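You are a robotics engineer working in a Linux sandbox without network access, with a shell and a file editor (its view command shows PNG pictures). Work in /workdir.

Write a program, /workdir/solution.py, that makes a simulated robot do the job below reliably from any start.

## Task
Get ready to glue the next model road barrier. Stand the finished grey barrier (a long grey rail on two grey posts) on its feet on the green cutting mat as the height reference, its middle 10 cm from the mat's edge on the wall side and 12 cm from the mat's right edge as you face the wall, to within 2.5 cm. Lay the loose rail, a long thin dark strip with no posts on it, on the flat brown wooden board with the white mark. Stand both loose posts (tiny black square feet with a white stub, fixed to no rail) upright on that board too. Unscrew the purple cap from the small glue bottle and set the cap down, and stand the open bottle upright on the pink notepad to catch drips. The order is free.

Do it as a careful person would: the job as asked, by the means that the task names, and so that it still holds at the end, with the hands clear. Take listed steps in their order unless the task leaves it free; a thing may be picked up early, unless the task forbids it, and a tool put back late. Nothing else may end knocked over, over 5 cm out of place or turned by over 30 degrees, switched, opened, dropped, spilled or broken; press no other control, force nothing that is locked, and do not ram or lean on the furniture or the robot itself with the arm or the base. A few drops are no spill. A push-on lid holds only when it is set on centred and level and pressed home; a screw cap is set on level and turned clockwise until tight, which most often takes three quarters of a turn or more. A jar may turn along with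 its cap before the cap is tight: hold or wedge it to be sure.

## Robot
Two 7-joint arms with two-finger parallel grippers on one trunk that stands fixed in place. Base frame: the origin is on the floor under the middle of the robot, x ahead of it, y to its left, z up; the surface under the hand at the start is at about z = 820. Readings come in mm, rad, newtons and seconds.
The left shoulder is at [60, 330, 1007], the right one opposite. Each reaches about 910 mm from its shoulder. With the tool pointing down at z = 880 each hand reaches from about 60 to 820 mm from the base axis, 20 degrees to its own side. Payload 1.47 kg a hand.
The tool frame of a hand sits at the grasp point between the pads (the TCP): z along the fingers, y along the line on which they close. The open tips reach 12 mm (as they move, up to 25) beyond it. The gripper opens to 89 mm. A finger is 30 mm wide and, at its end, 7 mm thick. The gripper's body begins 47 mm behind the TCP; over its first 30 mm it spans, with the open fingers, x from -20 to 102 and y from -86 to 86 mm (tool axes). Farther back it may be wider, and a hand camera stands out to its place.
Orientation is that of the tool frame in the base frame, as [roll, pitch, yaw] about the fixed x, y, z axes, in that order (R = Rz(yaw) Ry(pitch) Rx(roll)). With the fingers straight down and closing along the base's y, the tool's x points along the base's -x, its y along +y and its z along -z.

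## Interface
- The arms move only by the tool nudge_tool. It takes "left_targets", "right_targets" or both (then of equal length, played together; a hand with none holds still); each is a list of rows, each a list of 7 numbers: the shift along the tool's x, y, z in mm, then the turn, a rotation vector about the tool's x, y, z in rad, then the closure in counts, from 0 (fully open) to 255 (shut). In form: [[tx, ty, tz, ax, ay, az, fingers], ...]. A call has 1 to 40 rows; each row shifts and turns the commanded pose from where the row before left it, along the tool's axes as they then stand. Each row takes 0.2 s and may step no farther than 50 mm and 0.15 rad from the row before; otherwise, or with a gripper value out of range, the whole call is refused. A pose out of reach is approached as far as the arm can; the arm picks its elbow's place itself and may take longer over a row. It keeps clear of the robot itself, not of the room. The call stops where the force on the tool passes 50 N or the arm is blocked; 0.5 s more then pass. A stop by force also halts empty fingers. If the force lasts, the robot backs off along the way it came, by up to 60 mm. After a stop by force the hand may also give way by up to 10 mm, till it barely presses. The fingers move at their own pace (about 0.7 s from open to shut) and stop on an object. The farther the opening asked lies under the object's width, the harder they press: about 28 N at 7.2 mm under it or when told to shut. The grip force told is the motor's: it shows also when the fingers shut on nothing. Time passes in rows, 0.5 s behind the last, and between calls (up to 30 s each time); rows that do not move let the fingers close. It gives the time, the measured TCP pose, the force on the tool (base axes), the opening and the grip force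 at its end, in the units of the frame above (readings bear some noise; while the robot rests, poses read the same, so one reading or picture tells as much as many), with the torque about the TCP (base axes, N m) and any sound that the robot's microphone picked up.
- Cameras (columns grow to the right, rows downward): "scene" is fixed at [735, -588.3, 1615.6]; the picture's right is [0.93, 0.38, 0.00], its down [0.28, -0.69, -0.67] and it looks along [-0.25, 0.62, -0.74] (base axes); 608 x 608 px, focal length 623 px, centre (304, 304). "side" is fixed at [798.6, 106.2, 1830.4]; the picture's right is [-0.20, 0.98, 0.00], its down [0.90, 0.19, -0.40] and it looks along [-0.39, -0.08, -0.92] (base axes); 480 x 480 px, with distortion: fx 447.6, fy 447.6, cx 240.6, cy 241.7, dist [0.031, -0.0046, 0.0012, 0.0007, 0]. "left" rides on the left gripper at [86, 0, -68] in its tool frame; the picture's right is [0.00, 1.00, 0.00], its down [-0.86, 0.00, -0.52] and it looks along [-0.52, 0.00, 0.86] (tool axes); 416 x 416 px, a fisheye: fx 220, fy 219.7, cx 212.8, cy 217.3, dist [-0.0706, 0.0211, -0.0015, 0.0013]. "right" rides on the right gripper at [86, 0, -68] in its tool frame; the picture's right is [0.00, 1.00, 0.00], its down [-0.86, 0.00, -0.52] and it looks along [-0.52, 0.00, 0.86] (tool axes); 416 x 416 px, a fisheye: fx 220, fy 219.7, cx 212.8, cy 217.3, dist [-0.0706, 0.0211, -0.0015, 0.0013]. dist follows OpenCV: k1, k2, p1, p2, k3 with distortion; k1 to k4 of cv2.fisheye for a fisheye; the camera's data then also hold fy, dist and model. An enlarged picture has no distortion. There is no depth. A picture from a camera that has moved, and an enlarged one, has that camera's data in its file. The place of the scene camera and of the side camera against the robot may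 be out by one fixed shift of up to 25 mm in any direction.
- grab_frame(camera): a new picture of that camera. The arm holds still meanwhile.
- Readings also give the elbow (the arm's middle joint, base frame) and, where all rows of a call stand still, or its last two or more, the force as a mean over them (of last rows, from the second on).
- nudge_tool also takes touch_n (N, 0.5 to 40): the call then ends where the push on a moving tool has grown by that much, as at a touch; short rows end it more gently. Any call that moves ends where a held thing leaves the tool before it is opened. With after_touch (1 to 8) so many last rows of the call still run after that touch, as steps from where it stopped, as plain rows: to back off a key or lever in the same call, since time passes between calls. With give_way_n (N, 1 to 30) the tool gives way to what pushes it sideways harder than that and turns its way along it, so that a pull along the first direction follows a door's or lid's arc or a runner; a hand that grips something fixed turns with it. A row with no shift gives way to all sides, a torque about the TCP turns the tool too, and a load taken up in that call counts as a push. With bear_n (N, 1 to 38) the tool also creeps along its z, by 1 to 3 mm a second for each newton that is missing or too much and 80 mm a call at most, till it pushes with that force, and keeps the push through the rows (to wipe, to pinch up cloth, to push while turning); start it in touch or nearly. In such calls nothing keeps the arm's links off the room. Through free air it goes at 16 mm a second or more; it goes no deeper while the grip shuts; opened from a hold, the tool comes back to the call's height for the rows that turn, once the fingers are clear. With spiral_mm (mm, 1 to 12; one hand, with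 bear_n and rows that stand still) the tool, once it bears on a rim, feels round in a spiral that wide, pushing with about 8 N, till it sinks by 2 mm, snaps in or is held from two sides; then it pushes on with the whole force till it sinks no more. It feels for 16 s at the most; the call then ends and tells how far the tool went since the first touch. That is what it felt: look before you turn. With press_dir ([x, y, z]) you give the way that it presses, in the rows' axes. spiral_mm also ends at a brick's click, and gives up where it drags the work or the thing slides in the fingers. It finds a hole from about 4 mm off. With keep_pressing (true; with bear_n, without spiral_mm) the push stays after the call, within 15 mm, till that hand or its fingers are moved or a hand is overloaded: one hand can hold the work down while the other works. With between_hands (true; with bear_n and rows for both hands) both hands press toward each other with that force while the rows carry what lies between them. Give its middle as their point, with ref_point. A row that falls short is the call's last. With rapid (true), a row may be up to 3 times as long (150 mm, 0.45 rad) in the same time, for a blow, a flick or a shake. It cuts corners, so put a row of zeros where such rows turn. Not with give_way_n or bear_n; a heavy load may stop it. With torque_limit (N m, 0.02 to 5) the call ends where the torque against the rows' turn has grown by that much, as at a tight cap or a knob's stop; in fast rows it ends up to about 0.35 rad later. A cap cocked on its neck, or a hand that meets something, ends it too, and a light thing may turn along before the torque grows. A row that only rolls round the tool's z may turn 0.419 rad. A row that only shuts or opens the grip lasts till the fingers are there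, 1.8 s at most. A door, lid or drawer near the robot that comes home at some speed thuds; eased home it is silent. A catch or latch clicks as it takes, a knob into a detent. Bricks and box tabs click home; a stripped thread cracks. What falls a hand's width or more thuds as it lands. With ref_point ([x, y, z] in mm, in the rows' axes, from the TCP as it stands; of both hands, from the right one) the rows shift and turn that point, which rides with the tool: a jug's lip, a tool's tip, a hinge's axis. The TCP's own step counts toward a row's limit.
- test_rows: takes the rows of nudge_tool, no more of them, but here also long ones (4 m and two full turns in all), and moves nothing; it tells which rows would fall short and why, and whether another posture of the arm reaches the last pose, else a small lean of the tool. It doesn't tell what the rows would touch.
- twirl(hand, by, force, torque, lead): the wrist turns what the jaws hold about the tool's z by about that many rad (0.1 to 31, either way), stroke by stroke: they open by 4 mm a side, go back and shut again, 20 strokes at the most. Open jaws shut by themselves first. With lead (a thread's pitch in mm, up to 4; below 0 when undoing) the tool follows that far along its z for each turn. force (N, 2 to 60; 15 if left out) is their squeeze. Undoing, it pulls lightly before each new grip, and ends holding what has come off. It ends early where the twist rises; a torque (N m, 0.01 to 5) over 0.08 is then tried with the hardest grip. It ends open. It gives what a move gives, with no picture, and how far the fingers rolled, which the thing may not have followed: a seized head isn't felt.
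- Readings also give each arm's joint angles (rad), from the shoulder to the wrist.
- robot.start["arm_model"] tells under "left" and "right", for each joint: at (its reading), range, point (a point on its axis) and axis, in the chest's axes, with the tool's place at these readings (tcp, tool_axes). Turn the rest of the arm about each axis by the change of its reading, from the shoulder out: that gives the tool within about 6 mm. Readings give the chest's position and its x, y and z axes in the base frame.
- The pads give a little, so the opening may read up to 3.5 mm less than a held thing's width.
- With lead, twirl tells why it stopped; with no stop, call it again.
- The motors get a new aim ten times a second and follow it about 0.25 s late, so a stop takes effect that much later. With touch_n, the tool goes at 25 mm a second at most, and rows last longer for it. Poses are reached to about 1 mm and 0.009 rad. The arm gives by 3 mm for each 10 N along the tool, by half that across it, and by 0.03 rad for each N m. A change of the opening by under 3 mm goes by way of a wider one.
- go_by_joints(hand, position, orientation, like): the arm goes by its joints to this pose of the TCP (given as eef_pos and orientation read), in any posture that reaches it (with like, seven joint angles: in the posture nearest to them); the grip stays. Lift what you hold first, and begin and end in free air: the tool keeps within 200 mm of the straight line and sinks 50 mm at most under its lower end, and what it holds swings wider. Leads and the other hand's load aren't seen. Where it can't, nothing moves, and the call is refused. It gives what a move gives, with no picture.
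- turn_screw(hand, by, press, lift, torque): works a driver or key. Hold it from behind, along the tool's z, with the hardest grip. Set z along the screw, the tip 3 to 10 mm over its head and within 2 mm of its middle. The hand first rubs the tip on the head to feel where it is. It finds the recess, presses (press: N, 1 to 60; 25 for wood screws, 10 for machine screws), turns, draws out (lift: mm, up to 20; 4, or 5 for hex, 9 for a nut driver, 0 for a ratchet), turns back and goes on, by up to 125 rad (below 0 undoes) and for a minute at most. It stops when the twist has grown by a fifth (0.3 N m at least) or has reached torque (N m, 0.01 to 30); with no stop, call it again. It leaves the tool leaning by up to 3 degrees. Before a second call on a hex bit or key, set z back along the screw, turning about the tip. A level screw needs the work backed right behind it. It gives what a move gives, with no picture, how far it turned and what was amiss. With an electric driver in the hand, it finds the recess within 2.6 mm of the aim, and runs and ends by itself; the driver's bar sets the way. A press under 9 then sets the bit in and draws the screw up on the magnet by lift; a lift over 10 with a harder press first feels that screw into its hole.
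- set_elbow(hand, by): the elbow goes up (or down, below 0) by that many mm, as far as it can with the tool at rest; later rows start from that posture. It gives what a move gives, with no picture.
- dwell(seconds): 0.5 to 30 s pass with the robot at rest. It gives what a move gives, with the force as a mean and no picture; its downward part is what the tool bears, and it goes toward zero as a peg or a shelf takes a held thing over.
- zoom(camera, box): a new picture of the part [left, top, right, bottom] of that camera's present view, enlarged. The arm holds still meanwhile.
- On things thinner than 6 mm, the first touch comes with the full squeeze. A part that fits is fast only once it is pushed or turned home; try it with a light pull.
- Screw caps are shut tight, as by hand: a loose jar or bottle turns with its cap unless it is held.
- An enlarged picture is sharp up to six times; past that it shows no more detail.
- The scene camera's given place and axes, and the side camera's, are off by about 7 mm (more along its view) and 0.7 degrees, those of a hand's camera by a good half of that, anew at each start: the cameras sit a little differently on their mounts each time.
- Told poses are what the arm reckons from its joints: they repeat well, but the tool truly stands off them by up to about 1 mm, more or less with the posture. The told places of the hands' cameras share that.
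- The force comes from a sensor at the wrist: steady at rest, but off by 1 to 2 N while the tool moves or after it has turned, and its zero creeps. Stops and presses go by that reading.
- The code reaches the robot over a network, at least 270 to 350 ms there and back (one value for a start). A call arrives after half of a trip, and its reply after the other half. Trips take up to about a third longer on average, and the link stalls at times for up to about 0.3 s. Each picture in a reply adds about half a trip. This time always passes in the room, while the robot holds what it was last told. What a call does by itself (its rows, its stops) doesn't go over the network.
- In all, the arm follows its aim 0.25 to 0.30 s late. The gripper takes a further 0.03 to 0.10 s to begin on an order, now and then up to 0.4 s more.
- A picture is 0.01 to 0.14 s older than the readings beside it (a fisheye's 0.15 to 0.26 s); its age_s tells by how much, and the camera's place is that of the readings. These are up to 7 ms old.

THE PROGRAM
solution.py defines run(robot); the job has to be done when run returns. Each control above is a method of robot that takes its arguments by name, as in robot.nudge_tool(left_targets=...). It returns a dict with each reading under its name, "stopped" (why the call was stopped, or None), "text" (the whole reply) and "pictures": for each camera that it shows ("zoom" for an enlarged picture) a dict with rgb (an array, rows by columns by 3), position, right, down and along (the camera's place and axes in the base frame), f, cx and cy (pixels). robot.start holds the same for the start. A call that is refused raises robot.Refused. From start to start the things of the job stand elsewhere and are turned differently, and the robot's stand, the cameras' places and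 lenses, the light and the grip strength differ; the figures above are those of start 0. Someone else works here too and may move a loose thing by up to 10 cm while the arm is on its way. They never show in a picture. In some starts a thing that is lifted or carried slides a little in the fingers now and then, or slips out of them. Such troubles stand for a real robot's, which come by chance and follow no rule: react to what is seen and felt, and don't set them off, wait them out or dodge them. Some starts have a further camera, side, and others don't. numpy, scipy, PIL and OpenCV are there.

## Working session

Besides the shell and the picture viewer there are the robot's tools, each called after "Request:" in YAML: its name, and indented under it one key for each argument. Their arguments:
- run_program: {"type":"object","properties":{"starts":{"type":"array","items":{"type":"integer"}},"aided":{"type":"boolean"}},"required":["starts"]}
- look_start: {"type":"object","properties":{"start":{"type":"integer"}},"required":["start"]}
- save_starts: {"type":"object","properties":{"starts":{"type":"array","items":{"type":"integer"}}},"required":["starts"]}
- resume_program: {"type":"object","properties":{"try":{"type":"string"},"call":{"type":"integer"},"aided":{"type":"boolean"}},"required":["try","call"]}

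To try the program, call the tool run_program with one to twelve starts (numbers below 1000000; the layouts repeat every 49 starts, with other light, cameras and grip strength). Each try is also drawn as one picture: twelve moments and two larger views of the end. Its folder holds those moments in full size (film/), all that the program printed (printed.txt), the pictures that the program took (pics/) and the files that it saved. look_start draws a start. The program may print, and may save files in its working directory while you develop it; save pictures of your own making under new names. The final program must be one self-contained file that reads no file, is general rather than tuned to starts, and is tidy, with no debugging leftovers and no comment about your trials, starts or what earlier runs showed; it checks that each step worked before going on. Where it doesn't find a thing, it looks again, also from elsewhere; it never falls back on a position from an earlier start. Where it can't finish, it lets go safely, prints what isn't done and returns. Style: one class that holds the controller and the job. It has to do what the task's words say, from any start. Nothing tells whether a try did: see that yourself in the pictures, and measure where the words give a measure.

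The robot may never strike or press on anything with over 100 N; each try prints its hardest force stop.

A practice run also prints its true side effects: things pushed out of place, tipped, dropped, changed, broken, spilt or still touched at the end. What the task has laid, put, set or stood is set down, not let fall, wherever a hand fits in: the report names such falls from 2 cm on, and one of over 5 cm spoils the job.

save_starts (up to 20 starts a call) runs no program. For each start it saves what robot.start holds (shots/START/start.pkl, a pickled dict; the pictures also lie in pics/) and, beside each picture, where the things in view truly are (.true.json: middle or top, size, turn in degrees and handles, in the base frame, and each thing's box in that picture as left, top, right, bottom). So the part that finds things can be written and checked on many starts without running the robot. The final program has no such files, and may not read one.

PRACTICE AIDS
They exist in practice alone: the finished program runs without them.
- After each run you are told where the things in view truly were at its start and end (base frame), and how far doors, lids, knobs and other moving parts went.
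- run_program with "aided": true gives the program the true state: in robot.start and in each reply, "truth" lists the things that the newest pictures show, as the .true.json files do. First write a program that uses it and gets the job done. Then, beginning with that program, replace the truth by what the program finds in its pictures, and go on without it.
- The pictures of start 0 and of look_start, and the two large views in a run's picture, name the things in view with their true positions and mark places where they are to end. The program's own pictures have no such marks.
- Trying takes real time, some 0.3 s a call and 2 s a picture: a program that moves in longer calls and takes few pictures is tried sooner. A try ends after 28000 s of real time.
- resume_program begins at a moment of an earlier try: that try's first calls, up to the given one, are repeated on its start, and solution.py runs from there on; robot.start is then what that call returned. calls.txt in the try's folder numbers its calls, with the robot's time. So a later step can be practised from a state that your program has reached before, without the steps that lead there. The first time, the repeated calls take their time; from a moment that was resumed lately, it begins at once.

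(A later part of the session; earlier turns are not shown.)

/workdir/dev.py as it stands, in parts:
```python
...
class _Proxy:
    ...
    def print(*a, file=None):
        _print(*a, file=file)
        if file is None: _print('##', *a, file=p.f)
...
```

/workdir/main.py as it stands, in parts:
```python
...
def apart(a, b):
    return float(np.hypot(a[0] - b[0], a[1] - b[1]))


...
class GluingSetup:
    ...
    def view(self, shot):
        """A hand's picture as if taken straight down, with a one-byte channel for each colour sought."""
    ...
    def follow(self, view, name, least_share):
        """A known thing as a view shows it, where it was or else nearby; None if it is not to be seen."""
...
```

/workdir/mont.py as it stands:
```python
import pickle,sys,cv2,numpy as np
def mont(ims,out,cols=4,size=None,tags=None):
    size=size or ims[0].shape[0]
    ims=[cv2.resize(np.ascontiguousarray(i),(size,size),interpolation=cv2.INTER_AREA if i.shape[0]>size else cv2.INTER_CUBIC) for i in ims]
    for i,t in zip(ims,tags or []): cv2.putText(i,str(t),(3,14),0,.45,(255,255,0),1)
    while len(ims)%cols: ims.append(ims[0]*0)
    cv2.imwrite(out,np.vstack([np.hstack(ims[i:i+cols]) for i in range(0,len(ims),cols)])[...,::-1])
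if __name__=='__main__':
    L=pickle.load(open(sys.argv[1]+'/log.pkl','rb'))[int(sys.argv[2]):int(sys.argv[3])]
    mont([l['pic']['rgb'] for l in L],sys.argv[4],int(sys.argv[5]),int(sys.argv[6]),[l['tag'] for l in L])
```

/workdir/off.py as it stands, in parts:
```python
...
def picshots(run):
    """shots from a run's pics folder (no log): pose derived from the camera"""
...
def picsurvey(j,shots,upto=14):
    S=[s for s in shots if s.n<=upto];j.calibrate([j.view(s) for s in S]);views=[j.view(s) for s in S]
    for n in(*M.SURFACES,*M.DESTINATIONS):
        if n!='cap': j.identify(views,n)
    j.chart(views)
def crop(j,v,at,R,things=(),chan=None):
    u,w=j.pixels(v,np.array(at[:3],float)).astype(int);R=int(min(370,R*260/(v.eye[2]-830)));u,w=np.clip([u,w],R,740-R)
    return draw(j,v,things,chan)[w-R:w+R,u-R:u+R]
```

View /workdir/my/a.png

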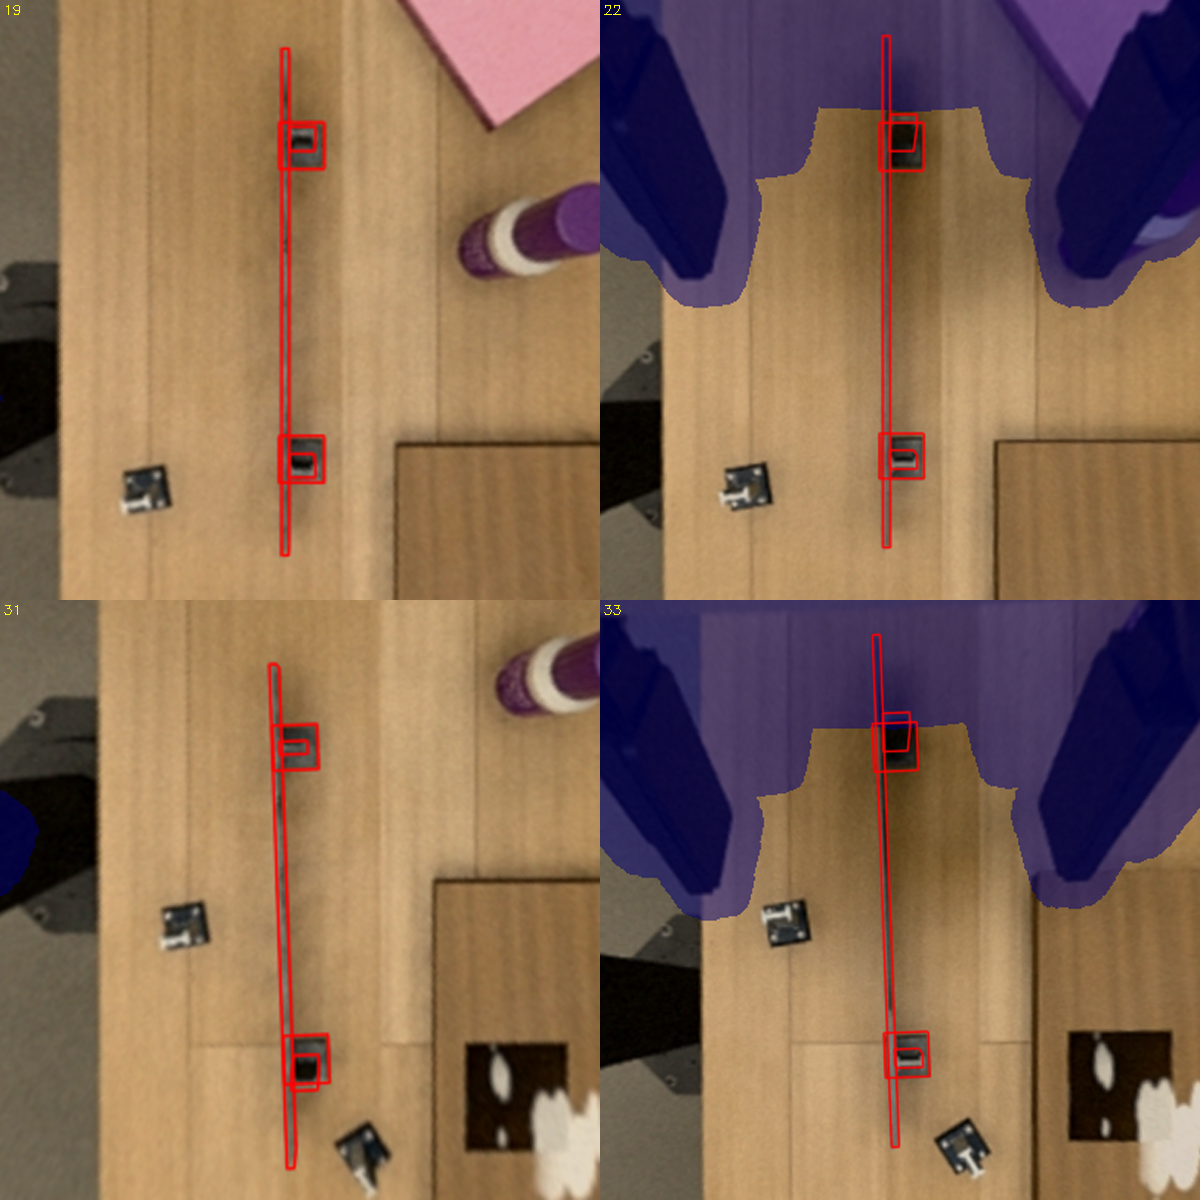

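Request:
run_program:
  starts: [39,40,41,42,43]

```text
start 39: the program ran to its end; ended at 406 s after 177 calls; force stops 0; side effects: none; picture: runs/037_start39/film.png
truly, at the start (base frame, mm): grey model barrier middle [345.0, -331.0, 829.0], turned -90.0 degrees; cutting mat middle [715.0, -50.0, 821.0], turned -90.0 degrees; barrier rail middle [380.0, 230.0, 852.0], turned -90.0 degrees; diorama base board middle [506.0, 22.0, 824.0], turned -92.0 degrees; super glue bottle middle [480.0, -210.0, 862.0], turned -90.0 degrees; sticky notes middle [482.0, -475.0, 825.0], turned -144.0 degrees; barrier post middle [330.0, -14.0, 829.0], turned -11.0 degrees; barrier post middle [398.0, -69.0, 829.0], turned -131.0 degrees; super glue cap middle [480.0, -210.0, 892.0], turned -90.0 degrees; sanding block middle [380.0, 230.0, 835.0], turned 0.0 degrees; glued barrier rail middle [690.0, 9.0, 836.0], turned -106.0 degrees; glued barrier post middle [680.0, -59.0, 832.0], turned -100.0 degrees; glued barrier post middle [716.0, 75.0, 832.0], turned -106.0 degrees; pencil middle [690.0, 215.0, 824.0], turned 2.0 degrees
truly, at the end (base frame, mm): grey model barrier middle [764.0, -157.0, 832.0], turned -110.0 degrees; cutting mat middle [715.0, -50.0, 821.0], turned -90.0 degrees; barrier rail middle [479.0, 23.0, 831.0], turned -92.0 degrees; diorama base board middle [507.0, 22.0, 824.0], turned -92.0 degrees; super glue bottle middle [484.0, -476.0, 872.0], turned -113.0 degrees; sticky notes middle [482.0, -475.0, 825.0], turned -144.0 degrees; barrier post middle [531.0, 99.0, 838.0], turned -31.0 degrees; barrier post middle [524.0, -62.0, 838.0], turned -161.0 degrees; sanding block middle [380.0, 230.0, 835.0], turned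 0.0 degrees; rusty model barrier middle [600.0, 410.0, 829.0], turned -90.0 degrees; pigment dish middle [600.0, -340.0, 826.0], turned -90.0 degrees; super glue cap middle [421.0, -160.0, 836.0], turned -179.0 degrees; scouring sponge middle [630.0, -530.0, 836.0]; primer can middle [630.0, -635.0, 891.0], turned -90.0 degrees; red paint brush middle [680.0, -410.0, 825.0], turned 0.0 degrees; brown paint dish middle [690.0, -340.0, 826.0], turned -90.0 degrees
truly, parts that move: primer spray button slides from 0 (shut) to 3 (open) mm: -0 at the start, -0 to -0 on the way, -0 at the end; height gauge head slides from 0 (shut) to 95 (open) mm: 60 at the start, 60 to 60 on the way, 60 at the end
Everything is in its place.

start 40: the program ran to its end; ended at 392 s after 179 calls; force stops 0; side effects: none; picture: runs/037_start40/film.png
truly, at the start (base frame, mm): grey model barrier middle [464.0, -319.0, 829.0], turned -90.0 degrees; cutting mat middle [765.0, -50.0, 821.0], turned -90.0 degrees; barrier rail middle [430.0, 230.0, 852.0], turned -90.0 degrees; diorama base board middle [536.0, -35.0, 824.0], turned -95.0 degrees; super glue bottle middle [530.0, -210.0, 862.0], turned -90.0 degrees; sticky notes middle [539.0, -292.0, 825.0], turned -15.0 degrees; barrier post middle [359.0, 13.0, 829.0], turned -131.0 degrees; barrier post middle [385.0, -115.0, 829.0], turned -108.0 degrees; super glue cap middle [530.0, -210.0, 892.0], turned -90.0 degrees; sanding block middle [430.0, 230.0, 835.0], turned 0.0 degrees; pigment dish middle [650.0, -340.0, 826.0], turned -90.0 degrees
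truly, at the end (base frame, mm): grey model barrier middle [815.0, -155.0, 832.0], turned -130.0 degrees; cutting mat middle [765.0, -50.0, 821.0], turned -90.0 degrees; barrier rail middle [507.0, -31.0, 831.0], turned -95.0 degrees; diorama base board middle [536.0, -35.0, 824.0], turned -95.0 degrees; super glue bottle middle [540.0, -293.0, 872.0], turned -95.0 degrees; sticky notes middle [539.0, -292.0, 825.0], turned -15.0 degrees; barrier post middle [558.0, 44.0, 838.0], turned -95.0 degrees; barrier post middle [551.0, -116.0, 838.0], turned -96.0 degrees; sanding block middle [430.0, 230.0, 835.0], turned 0.0 degrees; rusty model barrier middle [650.0, 410.0, 829.0], turned -90.0 degrees; pigment dish middle [650.0, -340.0, 826.0], turned -90.0 degrees; scouring sponge middle [680.0, -530.0, 836.0]; primer can middle [680.0, -635.0, 891.0], turned -90.0 degrees; red paint brush middle [730.0, -410.0, 825.0], turned 0.0 degrees; super glue cap middle [422.0, -48.0, 836.0], turned -151.0 degrees; black pigment brush middle [730.0, -445.0, 825.0], turned 0.0 degrees
truly, parts that move: primer spray button slides from 0 (shut) to 3 (open) mm: -0 at the start, -0 to -0 on the way, -0 at the end; height gauge head slides from 0 (shut) to 95 (open) mm: 60 at the start, 60 to 60 on the way, 60 at the end
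Trouble: stopped in row 1 (left hand): the held thing left the tool; the commanded pose is now the measured one
Trouble: the second post slipped out of the fingers
Everything is in its place.

start 41: the program ran to its end; ended at 464 s after 201 calls; force stops 0; side effects: none; picture: runs/037_start41/film.png
truly, at the start (base frame, mm): grey model barrier middle [392.0, -254.0, 829.0], turned -90.0 degrees; cutting mat middle [765.0, 0.0, 821.0], turned -90.0 degrees; barrier rail middle [430.0, 280.0, 852.0], turned -90.0 degrees; diorama base board middle [467.0, 151.0, 824.0], turned -179.0 degrees; super glue bottle middle [530.0, -160.0, 862.0], turned -90.0 degrees; sticky notes middle [537.0, -374.0, 825.0], turned -78.0 degrees; barrier post middle [362.0, 73.0, 829.0], turned -6.0 degrees; barrier post middle [449.0, -73.0, 829.0], turned -66.0 degrees; super glue cap middle [530.0, -160.0, 892.0], turned -90.0 degrees; sanding block middle [430.0, 280.0, 835.0], turned 0.0 degrees
truly, at the end (base frame, mm): grey model barrier middle [816.0, -104.0, 832.0], turned -150.0 degrees; cutting mat middle [765.0, 0.0, 821.0], turned -90.0 degrees; barrier rail middle [463.0, 179.0, 831.0], turned 1.0 degrees; diorama base board middle [467.0, 151.0, 824.0], turned -179.0 degrees; super glue bottle middle [538.0, -374.0, 872.0], turned -98.0 degrees; sticky notes middle [537.0, -374.0, 825.0], turned -78.0 degrees; barrier post middle [547.0, 134.0, 838.0], turned -29.0 degrees; barrier post middle [387.0, 127.0, 838.0], turned -58.0 degrees; sanding block middle [430.0, 280.0, 835.0], turned 0.0 degrees; rusty model barrier middle [650.0, 460.0, 829.0], turned -90.0 degrees; pigment dish middle [650.0, -290.0, 826.0], turned -90.0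 degrees; scouring sponge middle [680.0, -480.0, 836.0]; primer can middle [680.0, -585.0, 891.0], turned -90.0 degrees; super glue cap middle [530.0, -77.0, 836.0], turned -110.0 degrees; black pigment brush middle [730.0, -395.0, 825.0], turned 0.0 degrees; red paint brush middle [730.0, -360.0, 825.0], turned 0.0 degrees
truly, parts that move: primer spray button slides from 0 (shut) to 3 (open) mm: -0 at the start, -0 to -0 on the way, -0 at the end; height gauge head slides from 0 (shut) to 95 (open) mm: 60 at the start, 60 to 60 on the way, 60 at the end
Trouble: the fingers met something on their way to the barrier
Everything is in its place.

start 42: the program ran to its end; ended at 393 s after 173 calls; force stops 0; side effects: none; picture: runs/037_start42/film.png
truly, at the start (base frame, mm): grey model barrier middle [437.0, -216.0, 829.0], turned -90.0 degrees; cutting mat middle [765.0, 50.0, 821.0], turned -90.0 degrees; barrier rail middle [430.0, 330.0, 852.0], turned -90.0 degrees; diorama base board middle [528.0, 72.0, 824.0], turned 93.0 degrees; super glue bottle middle [530.0, -110.0, 862.0], turned -90.0 degrees; sticky notes middle [374.0, -396.0, 825.0], turned -80.0 degrees; barrier post middle [442.0, 139.0, 829.0], turned -145.0 degrees; barrier post middle [429.0, 88.0, 829.0], turned 80.0 degrees; super glue cap middle [530.0, -110.0, 892.0], turned -90.0 degrees; sanding block middle [430.0, 330.0, 835.0], turned 0.0 degrees; pigment dish middle [650.0, -240.0, 826.0], turned -90.0 degrees
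truly, at the end (base frame, mm): grey model barrier middle [815.0, -51.0, 832.0], turned -139.0 degrees; cutting mat middle [765.0, 50.0, 821.0], turned -90.0 degrees; barrier rail middle [500.0, 72.0, 831.0], turned -87.0 degrees; diorama base board middle [528.0, 72.0, 824.0], turned 93.0 degrees; super glue bottle middle [376.0, -395.0, 872.0], turned -100.0 degrees; sticky notes middle [374.0, -396.0, 825.0], turned -80.0 degrees; barrier post middle [544.0, 153.0, 838.0], turned -177.0 degrees; barrier post middle [554.0, -7.0, 838.0], turned 63.0 degrees; sanding block middle [430.0, 330.0, 835.0], turned 0.0 degrees; primer spray button middle [680.0, -535.0, 972.0], slid to -0.0 (shut 0.0, open 3.0); rusty model barrier middle [650.0, 510.0, 829.0], turned -90.0 degrees; primer can middle [680.0, -535.0, 891.0], turned -90.0 degrees; scouring sponge middle [680.0, -430.0, 836.0]; pigment dish middle [650.0, -240.0, 826.0], turned -90.0 degrees; super glue cap middle [432.0, -77.0, 836.0], turned 169.0 degrees; black pigment brush middle [730.0, -345.0, 825.0], turned 0.0 degrees
truly, parts that move: primer spray button slides from 0 (shut) to 3 (open) mm: -0 at the start, -0 to -0 on the way, -0 at the end; height gauge head slides from 0 (shut) to 95 (open) mm: 60 at the start, 60 to 60 on the way, 60 at the end
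Everything is in its place.

start 43: the program ran to its end; ended at 391 s after 176 calls; force stops 0; side effects: none; picture: runs/037_start43/film.png
truly, at the start (base frame, mm): grey model barrier middle [341.0, -285.0, 829.0], turned -90.0 degrees; cutting mat middle [715.0, 0.0, 821.0], turned -90.0 degrees; barrier rail middle [380.0, 280.0, 852.0], turned -90.0 degrees; diorama base board middle [490.0, 50.0, 824.0], turned -90.0 degrees; super glue bottle middle [480.0, -160.0, 862.0], turned -90.0 degrees; sticky notes middle [386.0, -472.0, 825.0], turned -163.0 degrees; barrier post middle [365.0, 36.0, 829.0], turned -172.0 degrees; barrier post middle [378.0, -47.0, 829.0], turned -90.0 degrees; super glue cap middle [480.0, -160.0, 892.0], turned -90.0 degrees; glued barrier rail middle [690.0, 59.0, 836.0], turned -106.0 degrees; glued barrier post middle [680.0, -9.0, 832.0], turned -100.0 degrees; glued barrier post middle [716.0, 125.0, 832.0], turned -106.0 degrees; pigment dish middle [600.0, -290.0, 826.0], turned -90.0 degrees; sanding block middle [380.0, 280.0, 835.0], turned 0.0 degrees; pencil middle [690.0, 265.0, 824.0], turned 2.0 degrees; primer spray button middle [630.0, -585.0, 972.0], slid to -0.0 (shut 0.0, open 3.0)
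truly, at the end (base frame, mm): grey model barrier middle [764.0, -108.0, 832.0], turned -120.0 degrees; cutting mat middle [715.0, 0.0, 821.0], turned -90.0 degrees; barrier rail middle [463.0, 51.0, 831.0], turned -90.0 degrees; diorama base board middle [490.0, 50.0, 824.0], turned -90.0 degrees; super glue bottle middle [387.0, -471.0, 872.0], turned -113.0 degrees; sticky notes middle [386.0, -472.0, 825.0], turned -163.0 degrees; barrier post middle [511.0, 129.0, 838.0], turned 178.0 degrees; barrier post middle [511.0, -29.0, 838.0], turned -90.0 degrees; sanding block middle [380.0, 280.0, 835.0], turned 0.0 degrees; rusty model barrier middle [600.0, 460.0, 829.0], turned -90.0 degrees; primer spray button middle [630.0, -585.0, 972.0], slid to -0.0 (shut 0.0, open 3.0); pigment dish middle [600.0, -290.0, 826.0], turned -90.0 degrees; scouring sponge middle [630.0, -480.0, 836.0]; primer can middle [630.0, -585.0, 891.0], turned -90.0 degrees; super glue cap middle [403.0, -110.0, 836.0], turned -165.0 degrees; black pigment brush middle [680.0, -395.0, 825.0], turned 0.0 degrees
truly, parts that move: primer spray button slides from 0 (shut) to 3 (open) mm: -0 at the start, -0 to -0 on the way, -0 at the end; height gauge head slides from 0 (shut) to 95 (open) mm: 60 at the start, 60 to 60 on the way, 60 at the end
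Everything is in its place.
```

```bash
cd /workdir && ls runs/037_start40/film; cat > my/ends.py <<'E'
import sys; sys.path.insert(0,'.')
from off import *
ims=[];tags=[]
for r in sorted(glob.glob('runs/036_*')+glob.glob('runs/037_*')):
    f=sorted(x for x in glob.glob(r+'/film/*'))
    im=cv2.imread(f[11])[...,::-1];h,w=im.shape[:2]
    ims.append(im[int(.3*h):,int(.1*w):int(.85*w)].copy());tags.append(r[-7:])
print(f)
mont(ims,'my/a.png',4,460,tags)
E
python3 my/ends.py; cat > my/t40.py <<'E'
import sys; sys.path.insert(0,'.')
from off import *
j,shots=picshots('runs/037_start40');picsurvey(j,shots)
print([(s.n,s.hand) for s in shots])
ims=[];tags=[]
for s in shots:
    if s.n>75:
        j.state=s.state;v=j.view(s)
        for nm,p,R in(('cap',[422,-48,836],45),('board',[536,-35,830],140)):
            if M.apart(v.eye,p)<110 and v.eye[2]>1000: ims.append(crop(j,v,p,R));tags.append(f'40 {s.n} {nm}')
ims,tags=ims[:2]+ims[-3:],tags[:2]+tags[-3:]
j,shots=picshots('runs/037_start41');picsurvey(j,shots)
for s in shots:
    if 15<s.n<36:
        j.state=s.state;v=j.view(s);f=j.follow(v,'barrier',.35)
        print(s.n,f and (f.kind,f.at,f.score,f.share))
        if f: ims.append(crop(j,v,[392,-254,820],170,[f]));tags.append('41 '+str(s.n));j.things['barrier'].at=f.at
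mont(ims,'my/b.png',5,370,tags)
E
python3 my/t40.py
```

```text
00_0s.png
01_18s.png
02_69s.png
03_86s.png
04_106s.png
05_134s.png
06_162s.png
07_203s.png
08_238s.png
09_281s.png
10_350s.png
11_392s.png
['runs/037_start43/film/00_0s.png', 'runs/037_start43/film/01_18s.png', 'runs/037_start43/film/02_63s.png', 'runs/037_start43/film/03_89s.png', 'runs/037_start43/film/04_112s.png', 'runs/037_start43/film/05_135s.png', 'runs/037_start43/film/06_162s.png', 'runs/037_start43/film/07_191s.png', 'runs/037_start43/film/08_231s.png', 'runs/037_start43/film/09_285s.png', 'runs/037_start43/film/10_336s.png', 'runs/037_start43/film/11_391s.png']
[(0, 'left'), (0, 'right'), (3, 'left'), (5, 'left'), (7, 'left'), (10, 'right'), (12, 'right'), (14, 'right'), (16, 'right'), (19, 'right'), (21, 'right'), (34, 'right'), (40, 'right'), (43, 'right'), (45, 'right'), (84, 'right'), (86, 'right'), (88, 'right'), (96, 'right'), (103, 'right'), (105, 'right'), (111, 'left'), (113, 'left'), (115, 'left'), (118, 'left'), (126, 'left'), (132, 'right'), (134, 'right'), (136, 'right'), (147, 'right'), (153, 'right'), (155, 'right'), (159, 'left'), (173, 'right'), (175, 'right'), (177, 'right')]
16 None
18 ('barrier', array([ 391.6, -253.9,  820. ,  270.1]), np.float64(0.9056366570641279), np.float64(1.0))
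21 ('barrier', array([ 391.1, -254.6,  820. ,  270. ]), np.float64(0.910543936876285), np.float64(0.8422255340288127))
28 None
30 ('barrier', array([ 378.7, -346.3,  820. ,  270.4]), np.float64(0.9092837761211624), np.float64(1.0))
33 ('barrier', array([ 378.5, -347.6,  820. ,  270.5]), np.float64(0.905438953532189), np.float64(0.8337986041874377))
```

View /workdir/my/a.png

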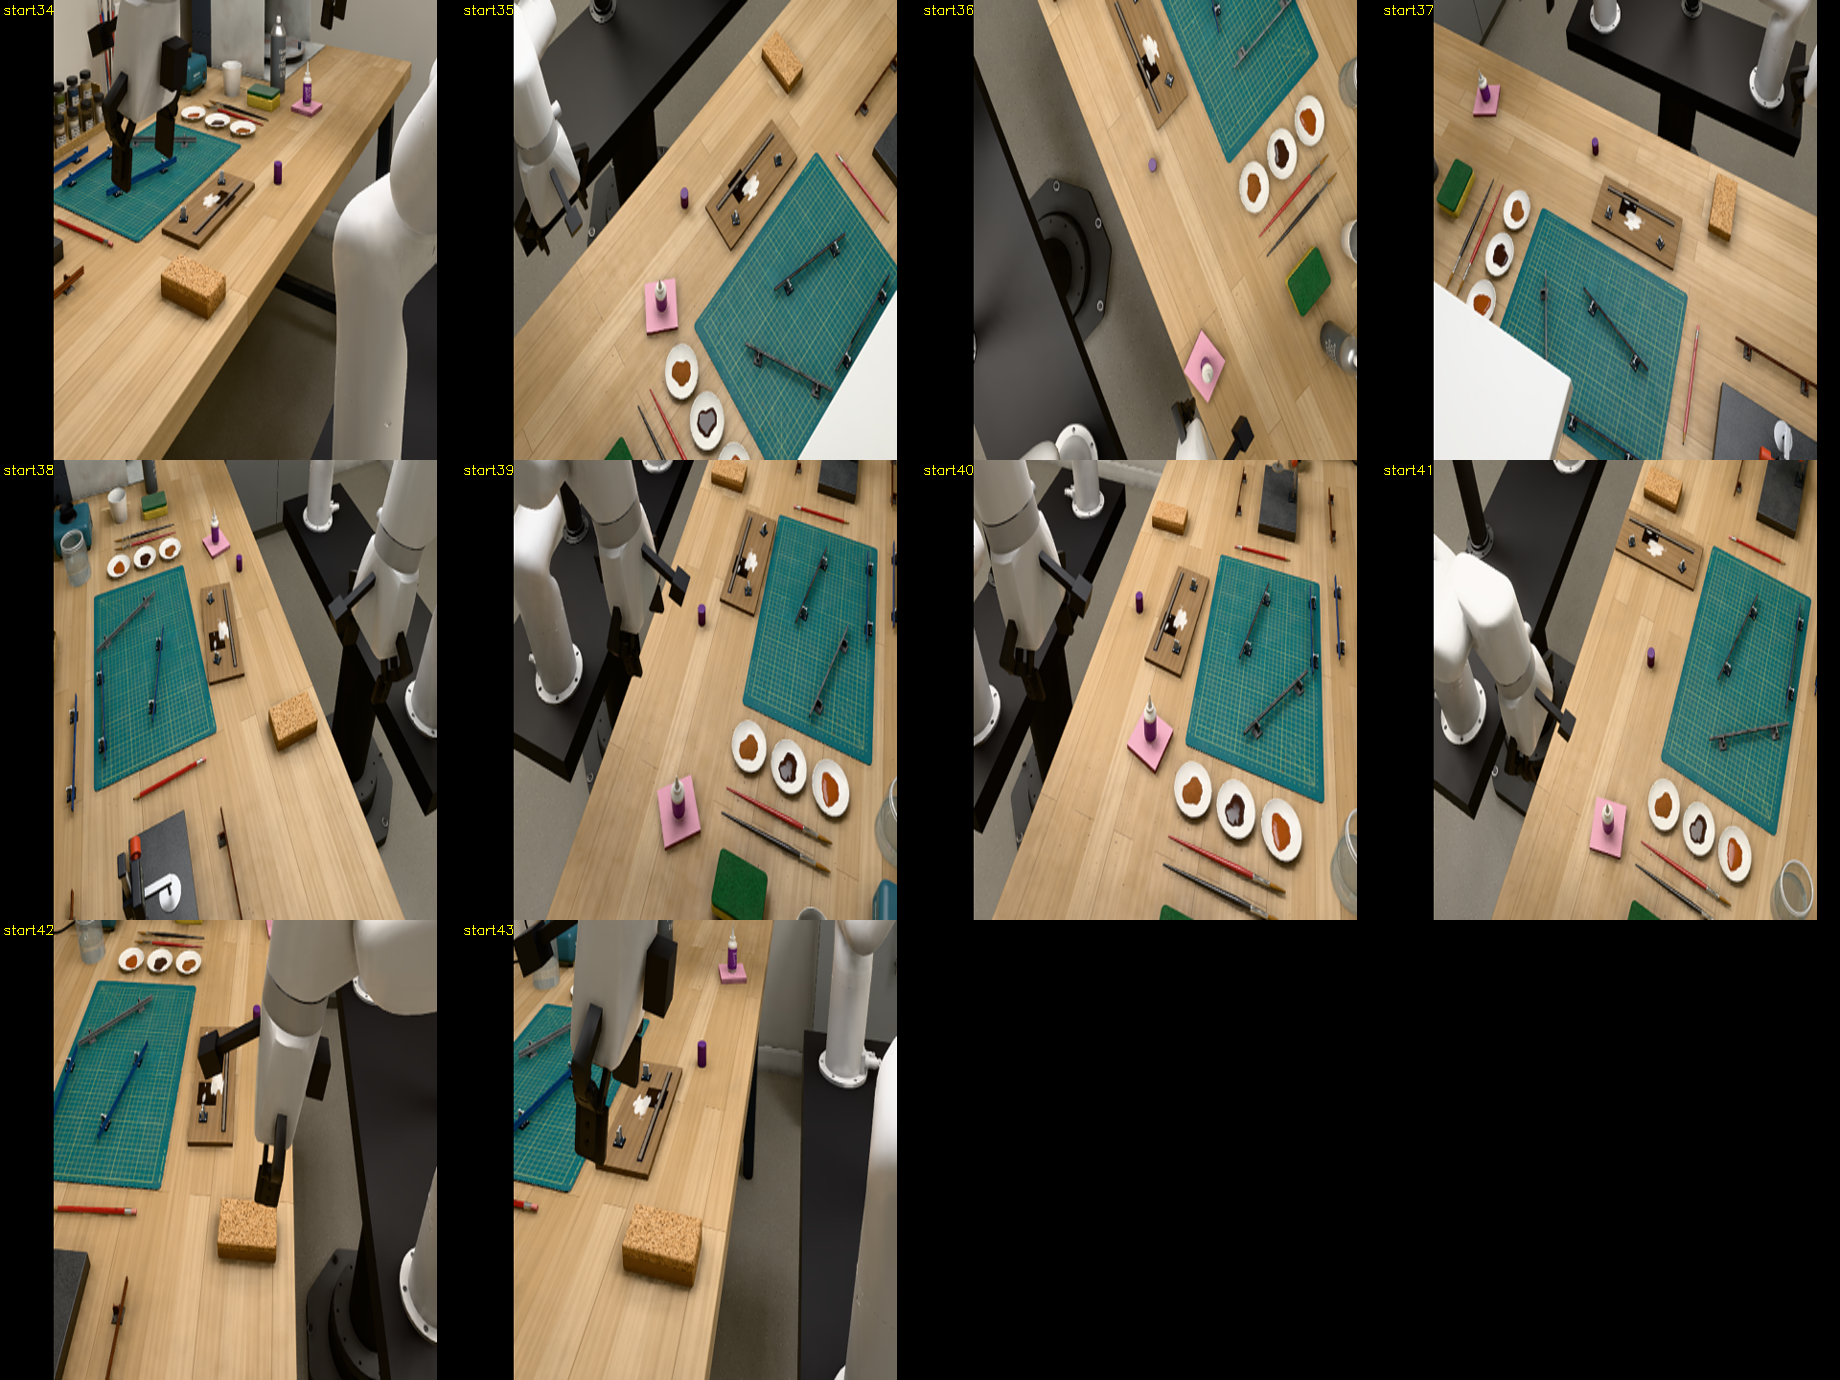

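View /workdir/my/b.png

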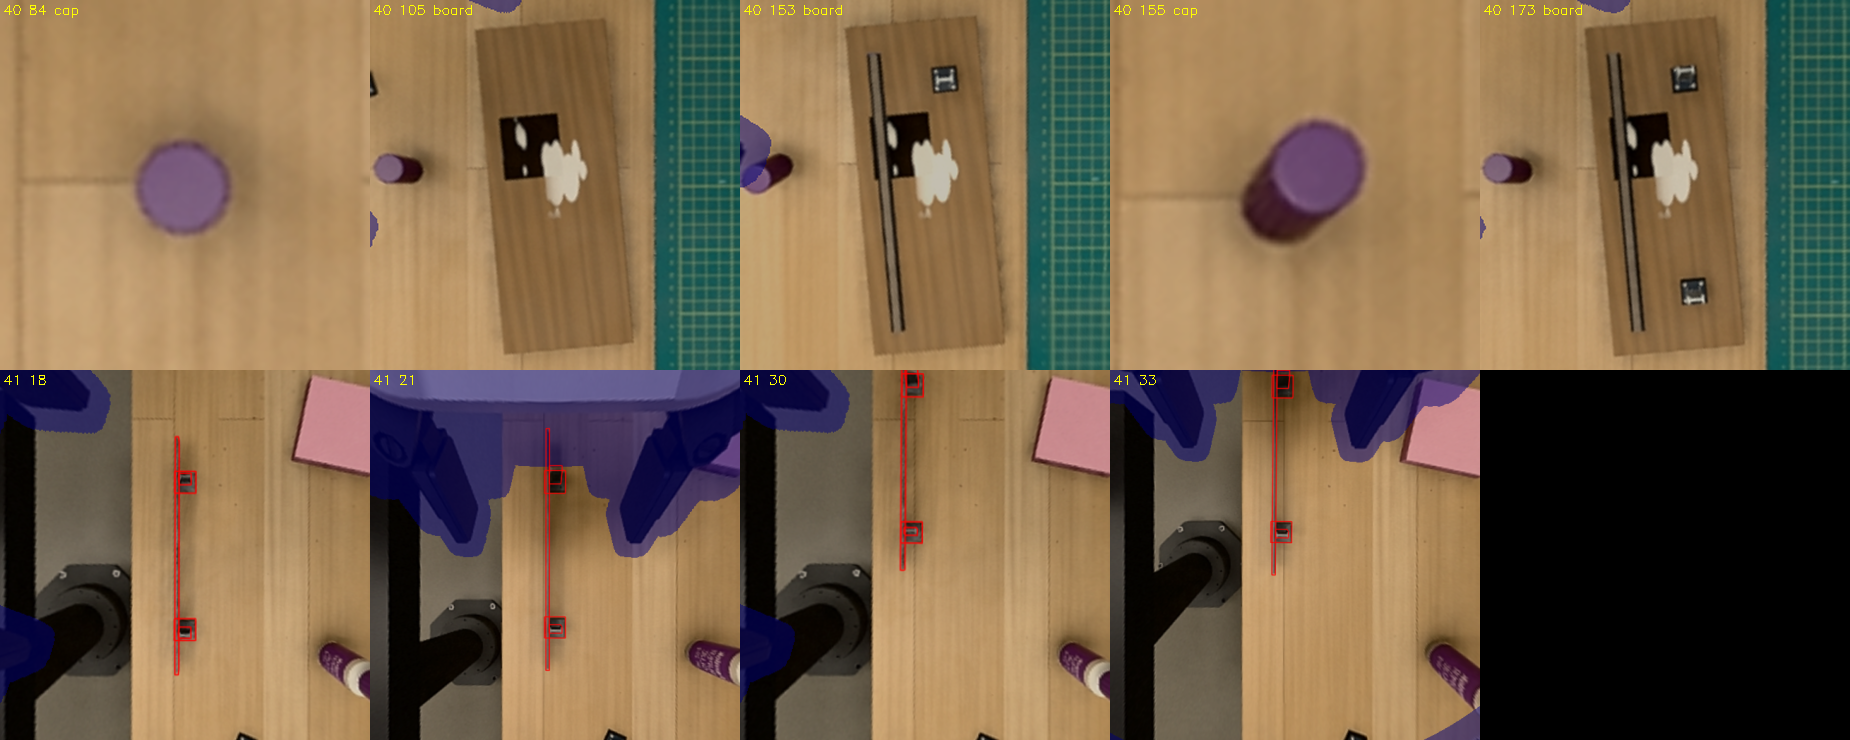

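Request:
run_program:
  starts: [44,45,46,47,48]

```text
start 44: the program ran to its end; ended at 395 s after 176 calls; force stops 0; side effects: none; picture: runs/038_start44/film.png
truly, at the start (base frame, mm): grey model barrier middle [529.0, -222.0, 829.0], turned -90.0 degrees; cutting mat middle [715.0, 0.0, 821.0], turned -90.0 degrees; barrier rail middle [380.0, 280.0, 852.0], turned -90.0 degrees; diorama base board middle [485.0, 69.0, 824.0], turned 98.0 degrees; super glue bottle middle [480.0, -160.0, 862.0], turned -90.0 degrees; sticky notes middle [397.0, -373.0, 825.0], turned 26.0 degrees; barrier post middle [311.0, 91.0, 829.0], turned 157.0 degrees; barrier post middle [385.0, -23.0, 829.0], turned 100.0 degrees; super glue cap middle [480.0, -160.0, 892.0], turned -90.0 degrees; sanding block middle [380.0, 280.0, 835.0], turned 0.0 degrees; pigment dish middle [600.0, -290.0, 826.0], turned -90.0 degrees; glued barrier rail middle [690.0, 59.0, 836.0], turned -106.0 degrees; glued barrier post middle [680.0, -9.0, 832.0], turned -100.0 degrees; brown paint dish middle [690.0, -290.0, 826.0], turned -90.0 degrees; glued barrier post middle [716.0, 125.0, 832.0], turned -106.0 degrees; red paint brush middle [680.0, -360.0, 825.0], turned 0.0 degrees
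truly, at the end (base frame, mm): grey model barrier middle [763.0, -104.0, 832.0], turned -20.0 degrees; cutting mat middle [715.0, 0.0, 821.0], turned -90.0 degrees; barrier rail middle [457.0, 65.0, 831.0], turned -82.0 degrees; diorama base board middle [487.0, 69.0, 824.0], turned 98.0 degrees; super glue bottle middle [397.0, -373.0, 872.0], turned -84.0 degrees; sticky notes middle [397.0, -373.0, 825.0], turned 26.0 degrees; barrier post middle [496.0, 151.0, 838.0], turned 158.0 degrees; barrier post middle [516.0, -6.0, 838.0], turned 128.0 degrees; sanding block middle [380.0, 280.0, 835.0], turned 0.0 degrees; rusty model barrier middle [600.0, 460.0, 829.0], turned -90.0 degrees; primer spray button middle [630.0, -585.0, 972.0], slid to -0.0 (shut 0.0, open 3.0); pigment dish middle [600.0, -290.0, 826.0], turned -90.0 degrees; scouring sponge middle [630.0, -480.0, 836.0]; primer can middle [630.0, -585.0, 891.0], turned -90.0 degrees; black pigment brush middle [680.0, -395.0, 825.0], turned 0.0 degrees; super glue cap middle [403.0, -93.0, 836.0], turned -164.0 degrees
truly, parts that move: primer spray button slides from 0 (shut) to 3 (open) mm: -0 at the start, -0 to -0 on the way, -0 at the end; height gauge head slides from 0 (shut) to 95 (open) mm: 60 at the start, 60 to 60 on the way, 60 at the end
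Everything is in its place.

start 45: the program ran to its end; ended at 388 s after 177 calls; force stops 0; side effects: none; picture: runs/038_start45/film.png
truly, at the start (base frame, mm): grey model barrier middle [407.0, -185.0, 829.0], turned -90.0 degrees; cutting mat middle [715.0, 0.0, 821.0], turned -90.0 degrees; barrier rail middle [380.0, 280.0, 852.0], turned -90.0 degrees; diorama base board middle [472.0, 97.0, 824.0], turned -104.0 degrees; super glue bottle middle [480.0, -160.0, 862.0], turned -90.0 degrees; sticky notes middle [454.0, -381.0, 825.0], turned -103.0 degrees; barrier post middle [353.0, 50.0, 829.0], turned 5.0 degrees; barrier post middle [313.0, -86.0, 829.0], turned 97.0 degrees; super glue cap middle [480.0, -160.0, 892.0], turned -90.0 degrees; sanding block middle [380.0, 280.0, 835.0], turned 0.0 degrees; pigment dish middle [600.0, -290.0, 826.0], turned -90.0 degrees; glued barrier rail middle [690.0, 59.0, 836.0], turned -106.0 degrees; brown paint dish middle [690.0, -290.0, 826.0], turned -90.0 degrees; scouring sponge middle [630.0, -480.0, 836.0]; glued barrier post middle [680.0, -9.0, 832.0], turned -100.0 degrees; primer spray button middle [630.0, -585.0, 972.0], slid to -0.0 (shut 0.0, open 3.0)
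truly, at the end (base frame, mm): grey model barrier middle [765.0, -109.0, 832.0], turned -120.0 degrees; cutting mat middle [715.0, 0.0, 821.0], turned -90.0 degrees; barrier rail middle [447.0, 104.0, 831.0], turned -104.0 degrees; diorama base board middle [472.0, 97.0, 824.0], turned -104.0 degrees; super glue bottle middle [456.0, -381.0, 872.0], turned -92.0 degrees; sticky notes middle [454.0, -381.0, 825.0], turned -103.0 degrees; barrier post middle [513.0, 169.0, 838.0], turned -14.0 degrees; barrier post middle [475.0, 15.0, 838.0], turned 106.0 degrees; sanding block middle [380.0, 280.0, 835.0], turned 0.0 degrees; rusty model barrier middle [600.0, 460.0, 829.0], turned -90.0 degrees; primer spray button middle [630.0, -585.0, 972.0], slid to -0.0 (shut 0.0, open 3.0); pigment dish middle [600.0, -290.0, 826.0], turned -90.0 degrees; scouring sponge middle [630.0, -480.0, 836.0]; primer can middle [630.0, -585.0, 891.0], turned -90.0 degrees; black pigment brush middle [680.0, -395.0, 825.0], turned 0.0 degrees; super glue cap middle [417.0, -93.0, 836.0], turned -165.0 degrees
truly, parts that move: primer spray button slides from 0 (shut) to 3 (open) mm: -0 at the start, -0 to -0 on the way, -0 at the end; height gauge head slides from 0 (shut) to 95 (open) mm: 60 at the start, 60 to 60 on the way, 60 at the end
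Everything is in its place.

start 46: the program ran to its end; ended at 407 s after 181 calls; force stops 0; side effects: none; picture: runs/038_start46/film.png
truly, at the start (base frame, mm): grey model barrier middle [437.0, -210.0, 829.0], turned -90.0 degrees; cutting mat middle [765.0, 0.0, 821.0], turned -90.0 degrees; barrier rail middle [430.0, 280.0, 852.0], turned -90.0 degrees; diorama base board middle [529.0, 77.0, 824.0], turned -88.0 degrees; super glue bottle middle [530.0, -160.0, 862.0], turned -90.0 degrees; sticky notes middle [425.0, -385.0, 825.0], turned -51.0 degrees; barrier post middle [398.0, 57.0, 829.0], turned 156.0 degrees; barrier post middle [508.0, -101.0, 829.0], turned -55.0 degrees; super glue cap middle [530.0, -160.0, 892.0], turned -90.0 degrees; sanding block middle [430.0, 280.0, 835.0], turned 0.0 degrees
truly, at the end (base frame, mm): grey model barrier middle [818.0, -104.0, 832.0], turned -150.0 degrees; cutting mat middle [765.0, 0.0, 821.0], turned -90.0 degrees; barrier rail middle [504.0, 78.0, 831.0], turned -88.0 degrees; diorama base board middle [529.0, 77.0, 824.0], turned -88.0 degrees; super glue bottle middle [428.0, -384.0, 872.0], turned -90.0 degrees; sticky notes middle [425.0, -385.0, 825.0], turned -51.0 degrees; barrier post middle [548.0, 160.0, 838.0], turned 154.0 degrees; barrier post middle [554.0, 0.0, 838.0], turned -58.0 degrees; sanding block middle [430.0, 280.0, 835.0], turned 0.0 degrees; rusty model barrier middle [650.0, 460.0, 829.0], turned -90.0 degrees; pigment dish middle [650.0, -290.0, 826.0], turned -90.0 degrees; scouring sponge middle [680.0, -480.0, 836.0]; primer can middle [680.0, -585.0, 891.0], turned -90.0 degrees; super glue cap middle [435.0, -78.0, 836.0],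 turned -111.0 degrees; black pigment brush middle [730.0, -395.0, 825.0], turned 0.0 degrees; red paint brush middle [730.0, -360.0, 825.0], turned 0.0 degrees
truly, parts that move: primer spray button slides from 0 (shut) to 3 (open) mm: -0 at the start, -0 to -0 on the way, -0 at the end; height gauge head slides from 0 (shut) to 95 (open) mm: 60 at the start, 60 to 60 on the way, 60 at the end
Everything is in its place.

start 47: the program ran to its end; ended at 387 s after 174 calls; force stops 0; side effects: none; picture: runs/038_start47/film.png
truly, at the start (base frame, mm): grey model barrier middle [436.0, -76.0, 829.0], turned -90.0 degrees; cutting mat middle [815.0, 0.0, 821.0], turned -90.0 degrees; barrier rail middle [480.0, 280.0, 852.0], turned -90.0 degrees; diorama base board middle [574.0, 66.0, 824.0], turned 74.0 degrees; super glue bottle middle [580.0, -160.0, 862.0], turned -90.0 degrees; sticky notes middle [609.0, -419.0, 825.0], turned -167.0 degrees; barrier post middle [448.0, 66.0, 829.0], turned -64.0 degrees; barrier post middle [470.0, 0.0, 829.0], turned -90.0 degrees; sanding block middle [480.0, 280.0, 835.0], turned 0.0 degrees; super glue cap middle [580.0, -160.0, 892.0], turned -90.0 degrees; glued barrier rail middle [790.0, 59.0, 836.0], turned -106.0 degrees; glued barrier post middle [780.0, -9.0, 832.0], turned -100.0 degrees; glued barrier post middle [816.0, 125.0, 832.0], turned -106.0 degrees
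truly, at the end (base frame, mm): grey model barrier middle [866.0, -103.0, 832.0], turned -150.0 degrees; cutting mat middle [815.0, 0.0, 821.0], turned -90.0 degrees; barrier rail middle [546.0, 75.0, 831.0], turned -105.0 degrees; diorama base board middle [574.0, 66.0, 824.0], turned 74.0 degrees; super glue bottle middle [611.0, -418.0, 872.0], turned -97.0 degrees; sticky notes middle [609.0, -419.0, 825.0], turned -167.0 degrees; barrier post middle [572.0, -17.0, 838.0], turned -47.0 degrees; barrier post middle [616.0, 138.0, 838.0], turned -105.0 degrees; sanding block middle [480.0, 280.0, 835.0], turned 0.0 degrees; rusty model barrier middle [700.0, 460.0, 829.0], turned -90.0 degrees; super glue cap middle [514.0, -111.0, 836.0], turned -109.0 degrees; pigment dish middle [700.0, -290.0, 826.0], turned -90.0 degrees; scouring sponge middle [730.0, -480.0, 836.0]; primer can middle [730.0, -585.0, 891.0], turned -90.0 degrees
truly, parts that move: primer spray button slides from 0 (shut) to 3 (open) mm: -0 at the start, -0 to -0 on the way, -0 at the end
Everything is in its place.

start 48: the program ran to its end; ended at 405 s after 186 calls; force stops 0; side effects: none; picture: runs/038_start48/film.png
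truly, at the start (base frame, mm): grey model barrier middle [346.0, -198.0, 829.0], turned -90.0 degrees; cutting mat middle [715.0, 50.0, 821.0], turned -90.0 degrees; barrier rail middle [380.0, 330.0, 852.0], turned -90.0 degrees; diorama base board middle [490.0, 100.0, 824.0], turned -90.0 degrees; super glue bottle middle [480.0, -110.0, 862.0], turned -90.0 degrees; sticky notes middle [473.0, -453.0, 825.0], turned 95.0 degrees; barrier post middle [370.0, 98.0, 829.0], turned 126.0 degrees; barrier post middle [371.0, -15.0, 829.0], turned 148.0 degrees; super glue cap middle [480.0, -110.0, 892.0], turned -90.0 degrees; sanding block middle [380.0, 330.0, 835.0], turned 0.0 degrees; glued barrier rail middle [690.0, 109.0, 836.0], turned -106.0 degrees; glued barrier post middle [680.0, 41.0, 832.0], turned -100.0 degrees; pigment dish middle [600.0, -240.0, 826.0], turned -90.0 degrees; glued barrier post middle [716.0, 175.0, 832.0], turned -106.0 degrees
truly, at the end (base frame, mm): grey model barrier middle [764.0, -57.0, 832.0], turned -150.0 degrees; cutting mat middle [715.0, 50.0, 821.0], turned -90.0 degrees; barrier rail middle [464.0, 97.0, 831.0], turned -90.0 degrees; diorama base board middle [490.0, 100.0, 824.0], turned -90.0 degrees; super glue bottle middle [473.0, -455.0, 872.0], turned -105.0 degrees; sticky notes middle [473.0, -453.0, 825.0], turned 95.0 degrees; barrier post middle [513.0, 18.0, 838.0], turned 149.0 degrees; barrier post middle [512.0, 178.0, 838.0], turned 150.0 degrees; sanding block middle [380.0, 330.0, 835.0], turned 0.0 degrees; primer spray button middle [630.0, -535.0, 972.0], slid to -0.0 (shut 0.0, open 3.0); rusty model barrier middle [600.0, 510.0, 829.0], turned -90.0 degrees; primer can middle [630.0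, -535.0, 891.0], turned -90.0 degrees; scouring sponge middle [630.0, -430.0, 836.0]; pigment dish middle [600.0, -240.0, 826.0], turned -90.0 degrees; pencil middle [690.0, 315.0, 824.0], turned 2.0 degrees; black pigment brush middle [680.0, -345.0, 825.0], turned 0.0 degrees
truly, parts that move: primer spray button slides from 0 (shut) to 3 (open) mm: -0 at the start, -0 to -0 on the way, -0 at the end; height gauge head slides from 0 (shut) to 95 (open) mm: 60 at the start, 60 to 60 on the way, 60 at the end
Everything is in its place.
```

```bash
cd /workdir; sed -n 66,86p runs/037_start40/calls.txt | tr '\n' ';'; echo; sed -n 118,156p runs/037_start40/calls.txt | tr '\n' ';'; echo; sed -n 157,180p runs/037_start40/calls.txt | tr '\n' ';'
```

```text
66 168.4 s nudge_tool;67 172.3 s nudge_tool;68 174.6 s nudge_tool;69 177.0 s nudge_tool;70 181.1 s nudge_tool;71 182.4 s nudge_tool;72 189.0 s nudge_tool;73 190.5 s nudge_tool;74 192.0 s nudge_tool;75 193.7 s nudge_tool;76 195.5 s nudge_tool;77 199.0 s nudge_tool;78 200.4 s nudge_tool;79 201.8 s nudge_tool;80 203.3 s nudge_tool;81 205.8 s nudge_tool;82 209.1 s nudge_tool;83 210.8 s set_elbow;84 211.1 s grab_frame;85 213.8 s nudge_tool;86 214.2 s grab_frame;
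118 272.2 s grab_frame;119 273.7 s nudge_tool;120 275.4 s nudge_tool;121 277.6 s nudge_tool;122 280.5 s nudge_tool;123 282.0 s nudge_tool;124 283.6 s nudge_tool;125 288.5 s nudge_tool;126 288.9 s grab_frame;127 290.3 s nudge_tool;128 291.8 s nudge_tool;129 293.5 s nudge_tool;130 297.0 s nudge_tool;131 300.3 s nudge_tool;132 300.7 s grab_frame;133 304.2 s nudge_tool;134 304.6 s grab_frame;135 308.4 s nudge_tool;136 308.7 s grab_frame;137 310.2 s nudge_tool;138 312.1 s nudge_tool;139 314.8 s nudge_tool;140 316.2 s nudge_tool;141 317.7 s nudge_tool;142 319.4 s nudge_tool;143 320.5 s nudge_tool;144 322.1 s nudge_tool;145 323.8 s nudge_tool;146 325.9 s nudge_tool;147 326.2 s grab_frame;148 332.0 s nudge_tool;149 333.6 s nudge_tool;150 335.1 s nudge_tool;151 336.9 s nudge_tool;152 339.5 s nudge_tool;153 339.9 s grab_frame;154 343.6 s nudge_tool;155 344.0 s grab_frame;156 346.9 s nudge_tool;
157 350.0 s nudge_tool;158 354.5 s nudge_tool;159 354.8 s grab_frame;160 356.4 s nudge_tool;161 358.1 s nudge_tool;162 360.8 s nudge_tool;163 362.5 s nudge_tool;164 363.9 s nudge_tool;165 366.0 s nudge_tool;166 367.4 s nudge_tool;167 368.7 s nudge_tool;168 371.0 s nudge_tool;169 372.0 s nudge_tool;170 373.7 s nudge_tool;171 377.0 s nudge_tool;172 380.2 s nudge_tool;173 380.6 s grab_frame;174 384.6 s nudge_tool;175 384.9 s grab_frame;176 388.5 s nudge_tool;177 388.9 s grab_frame;178 390.5 s nudge_tool;179 392.2 s nudge_tool;
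```

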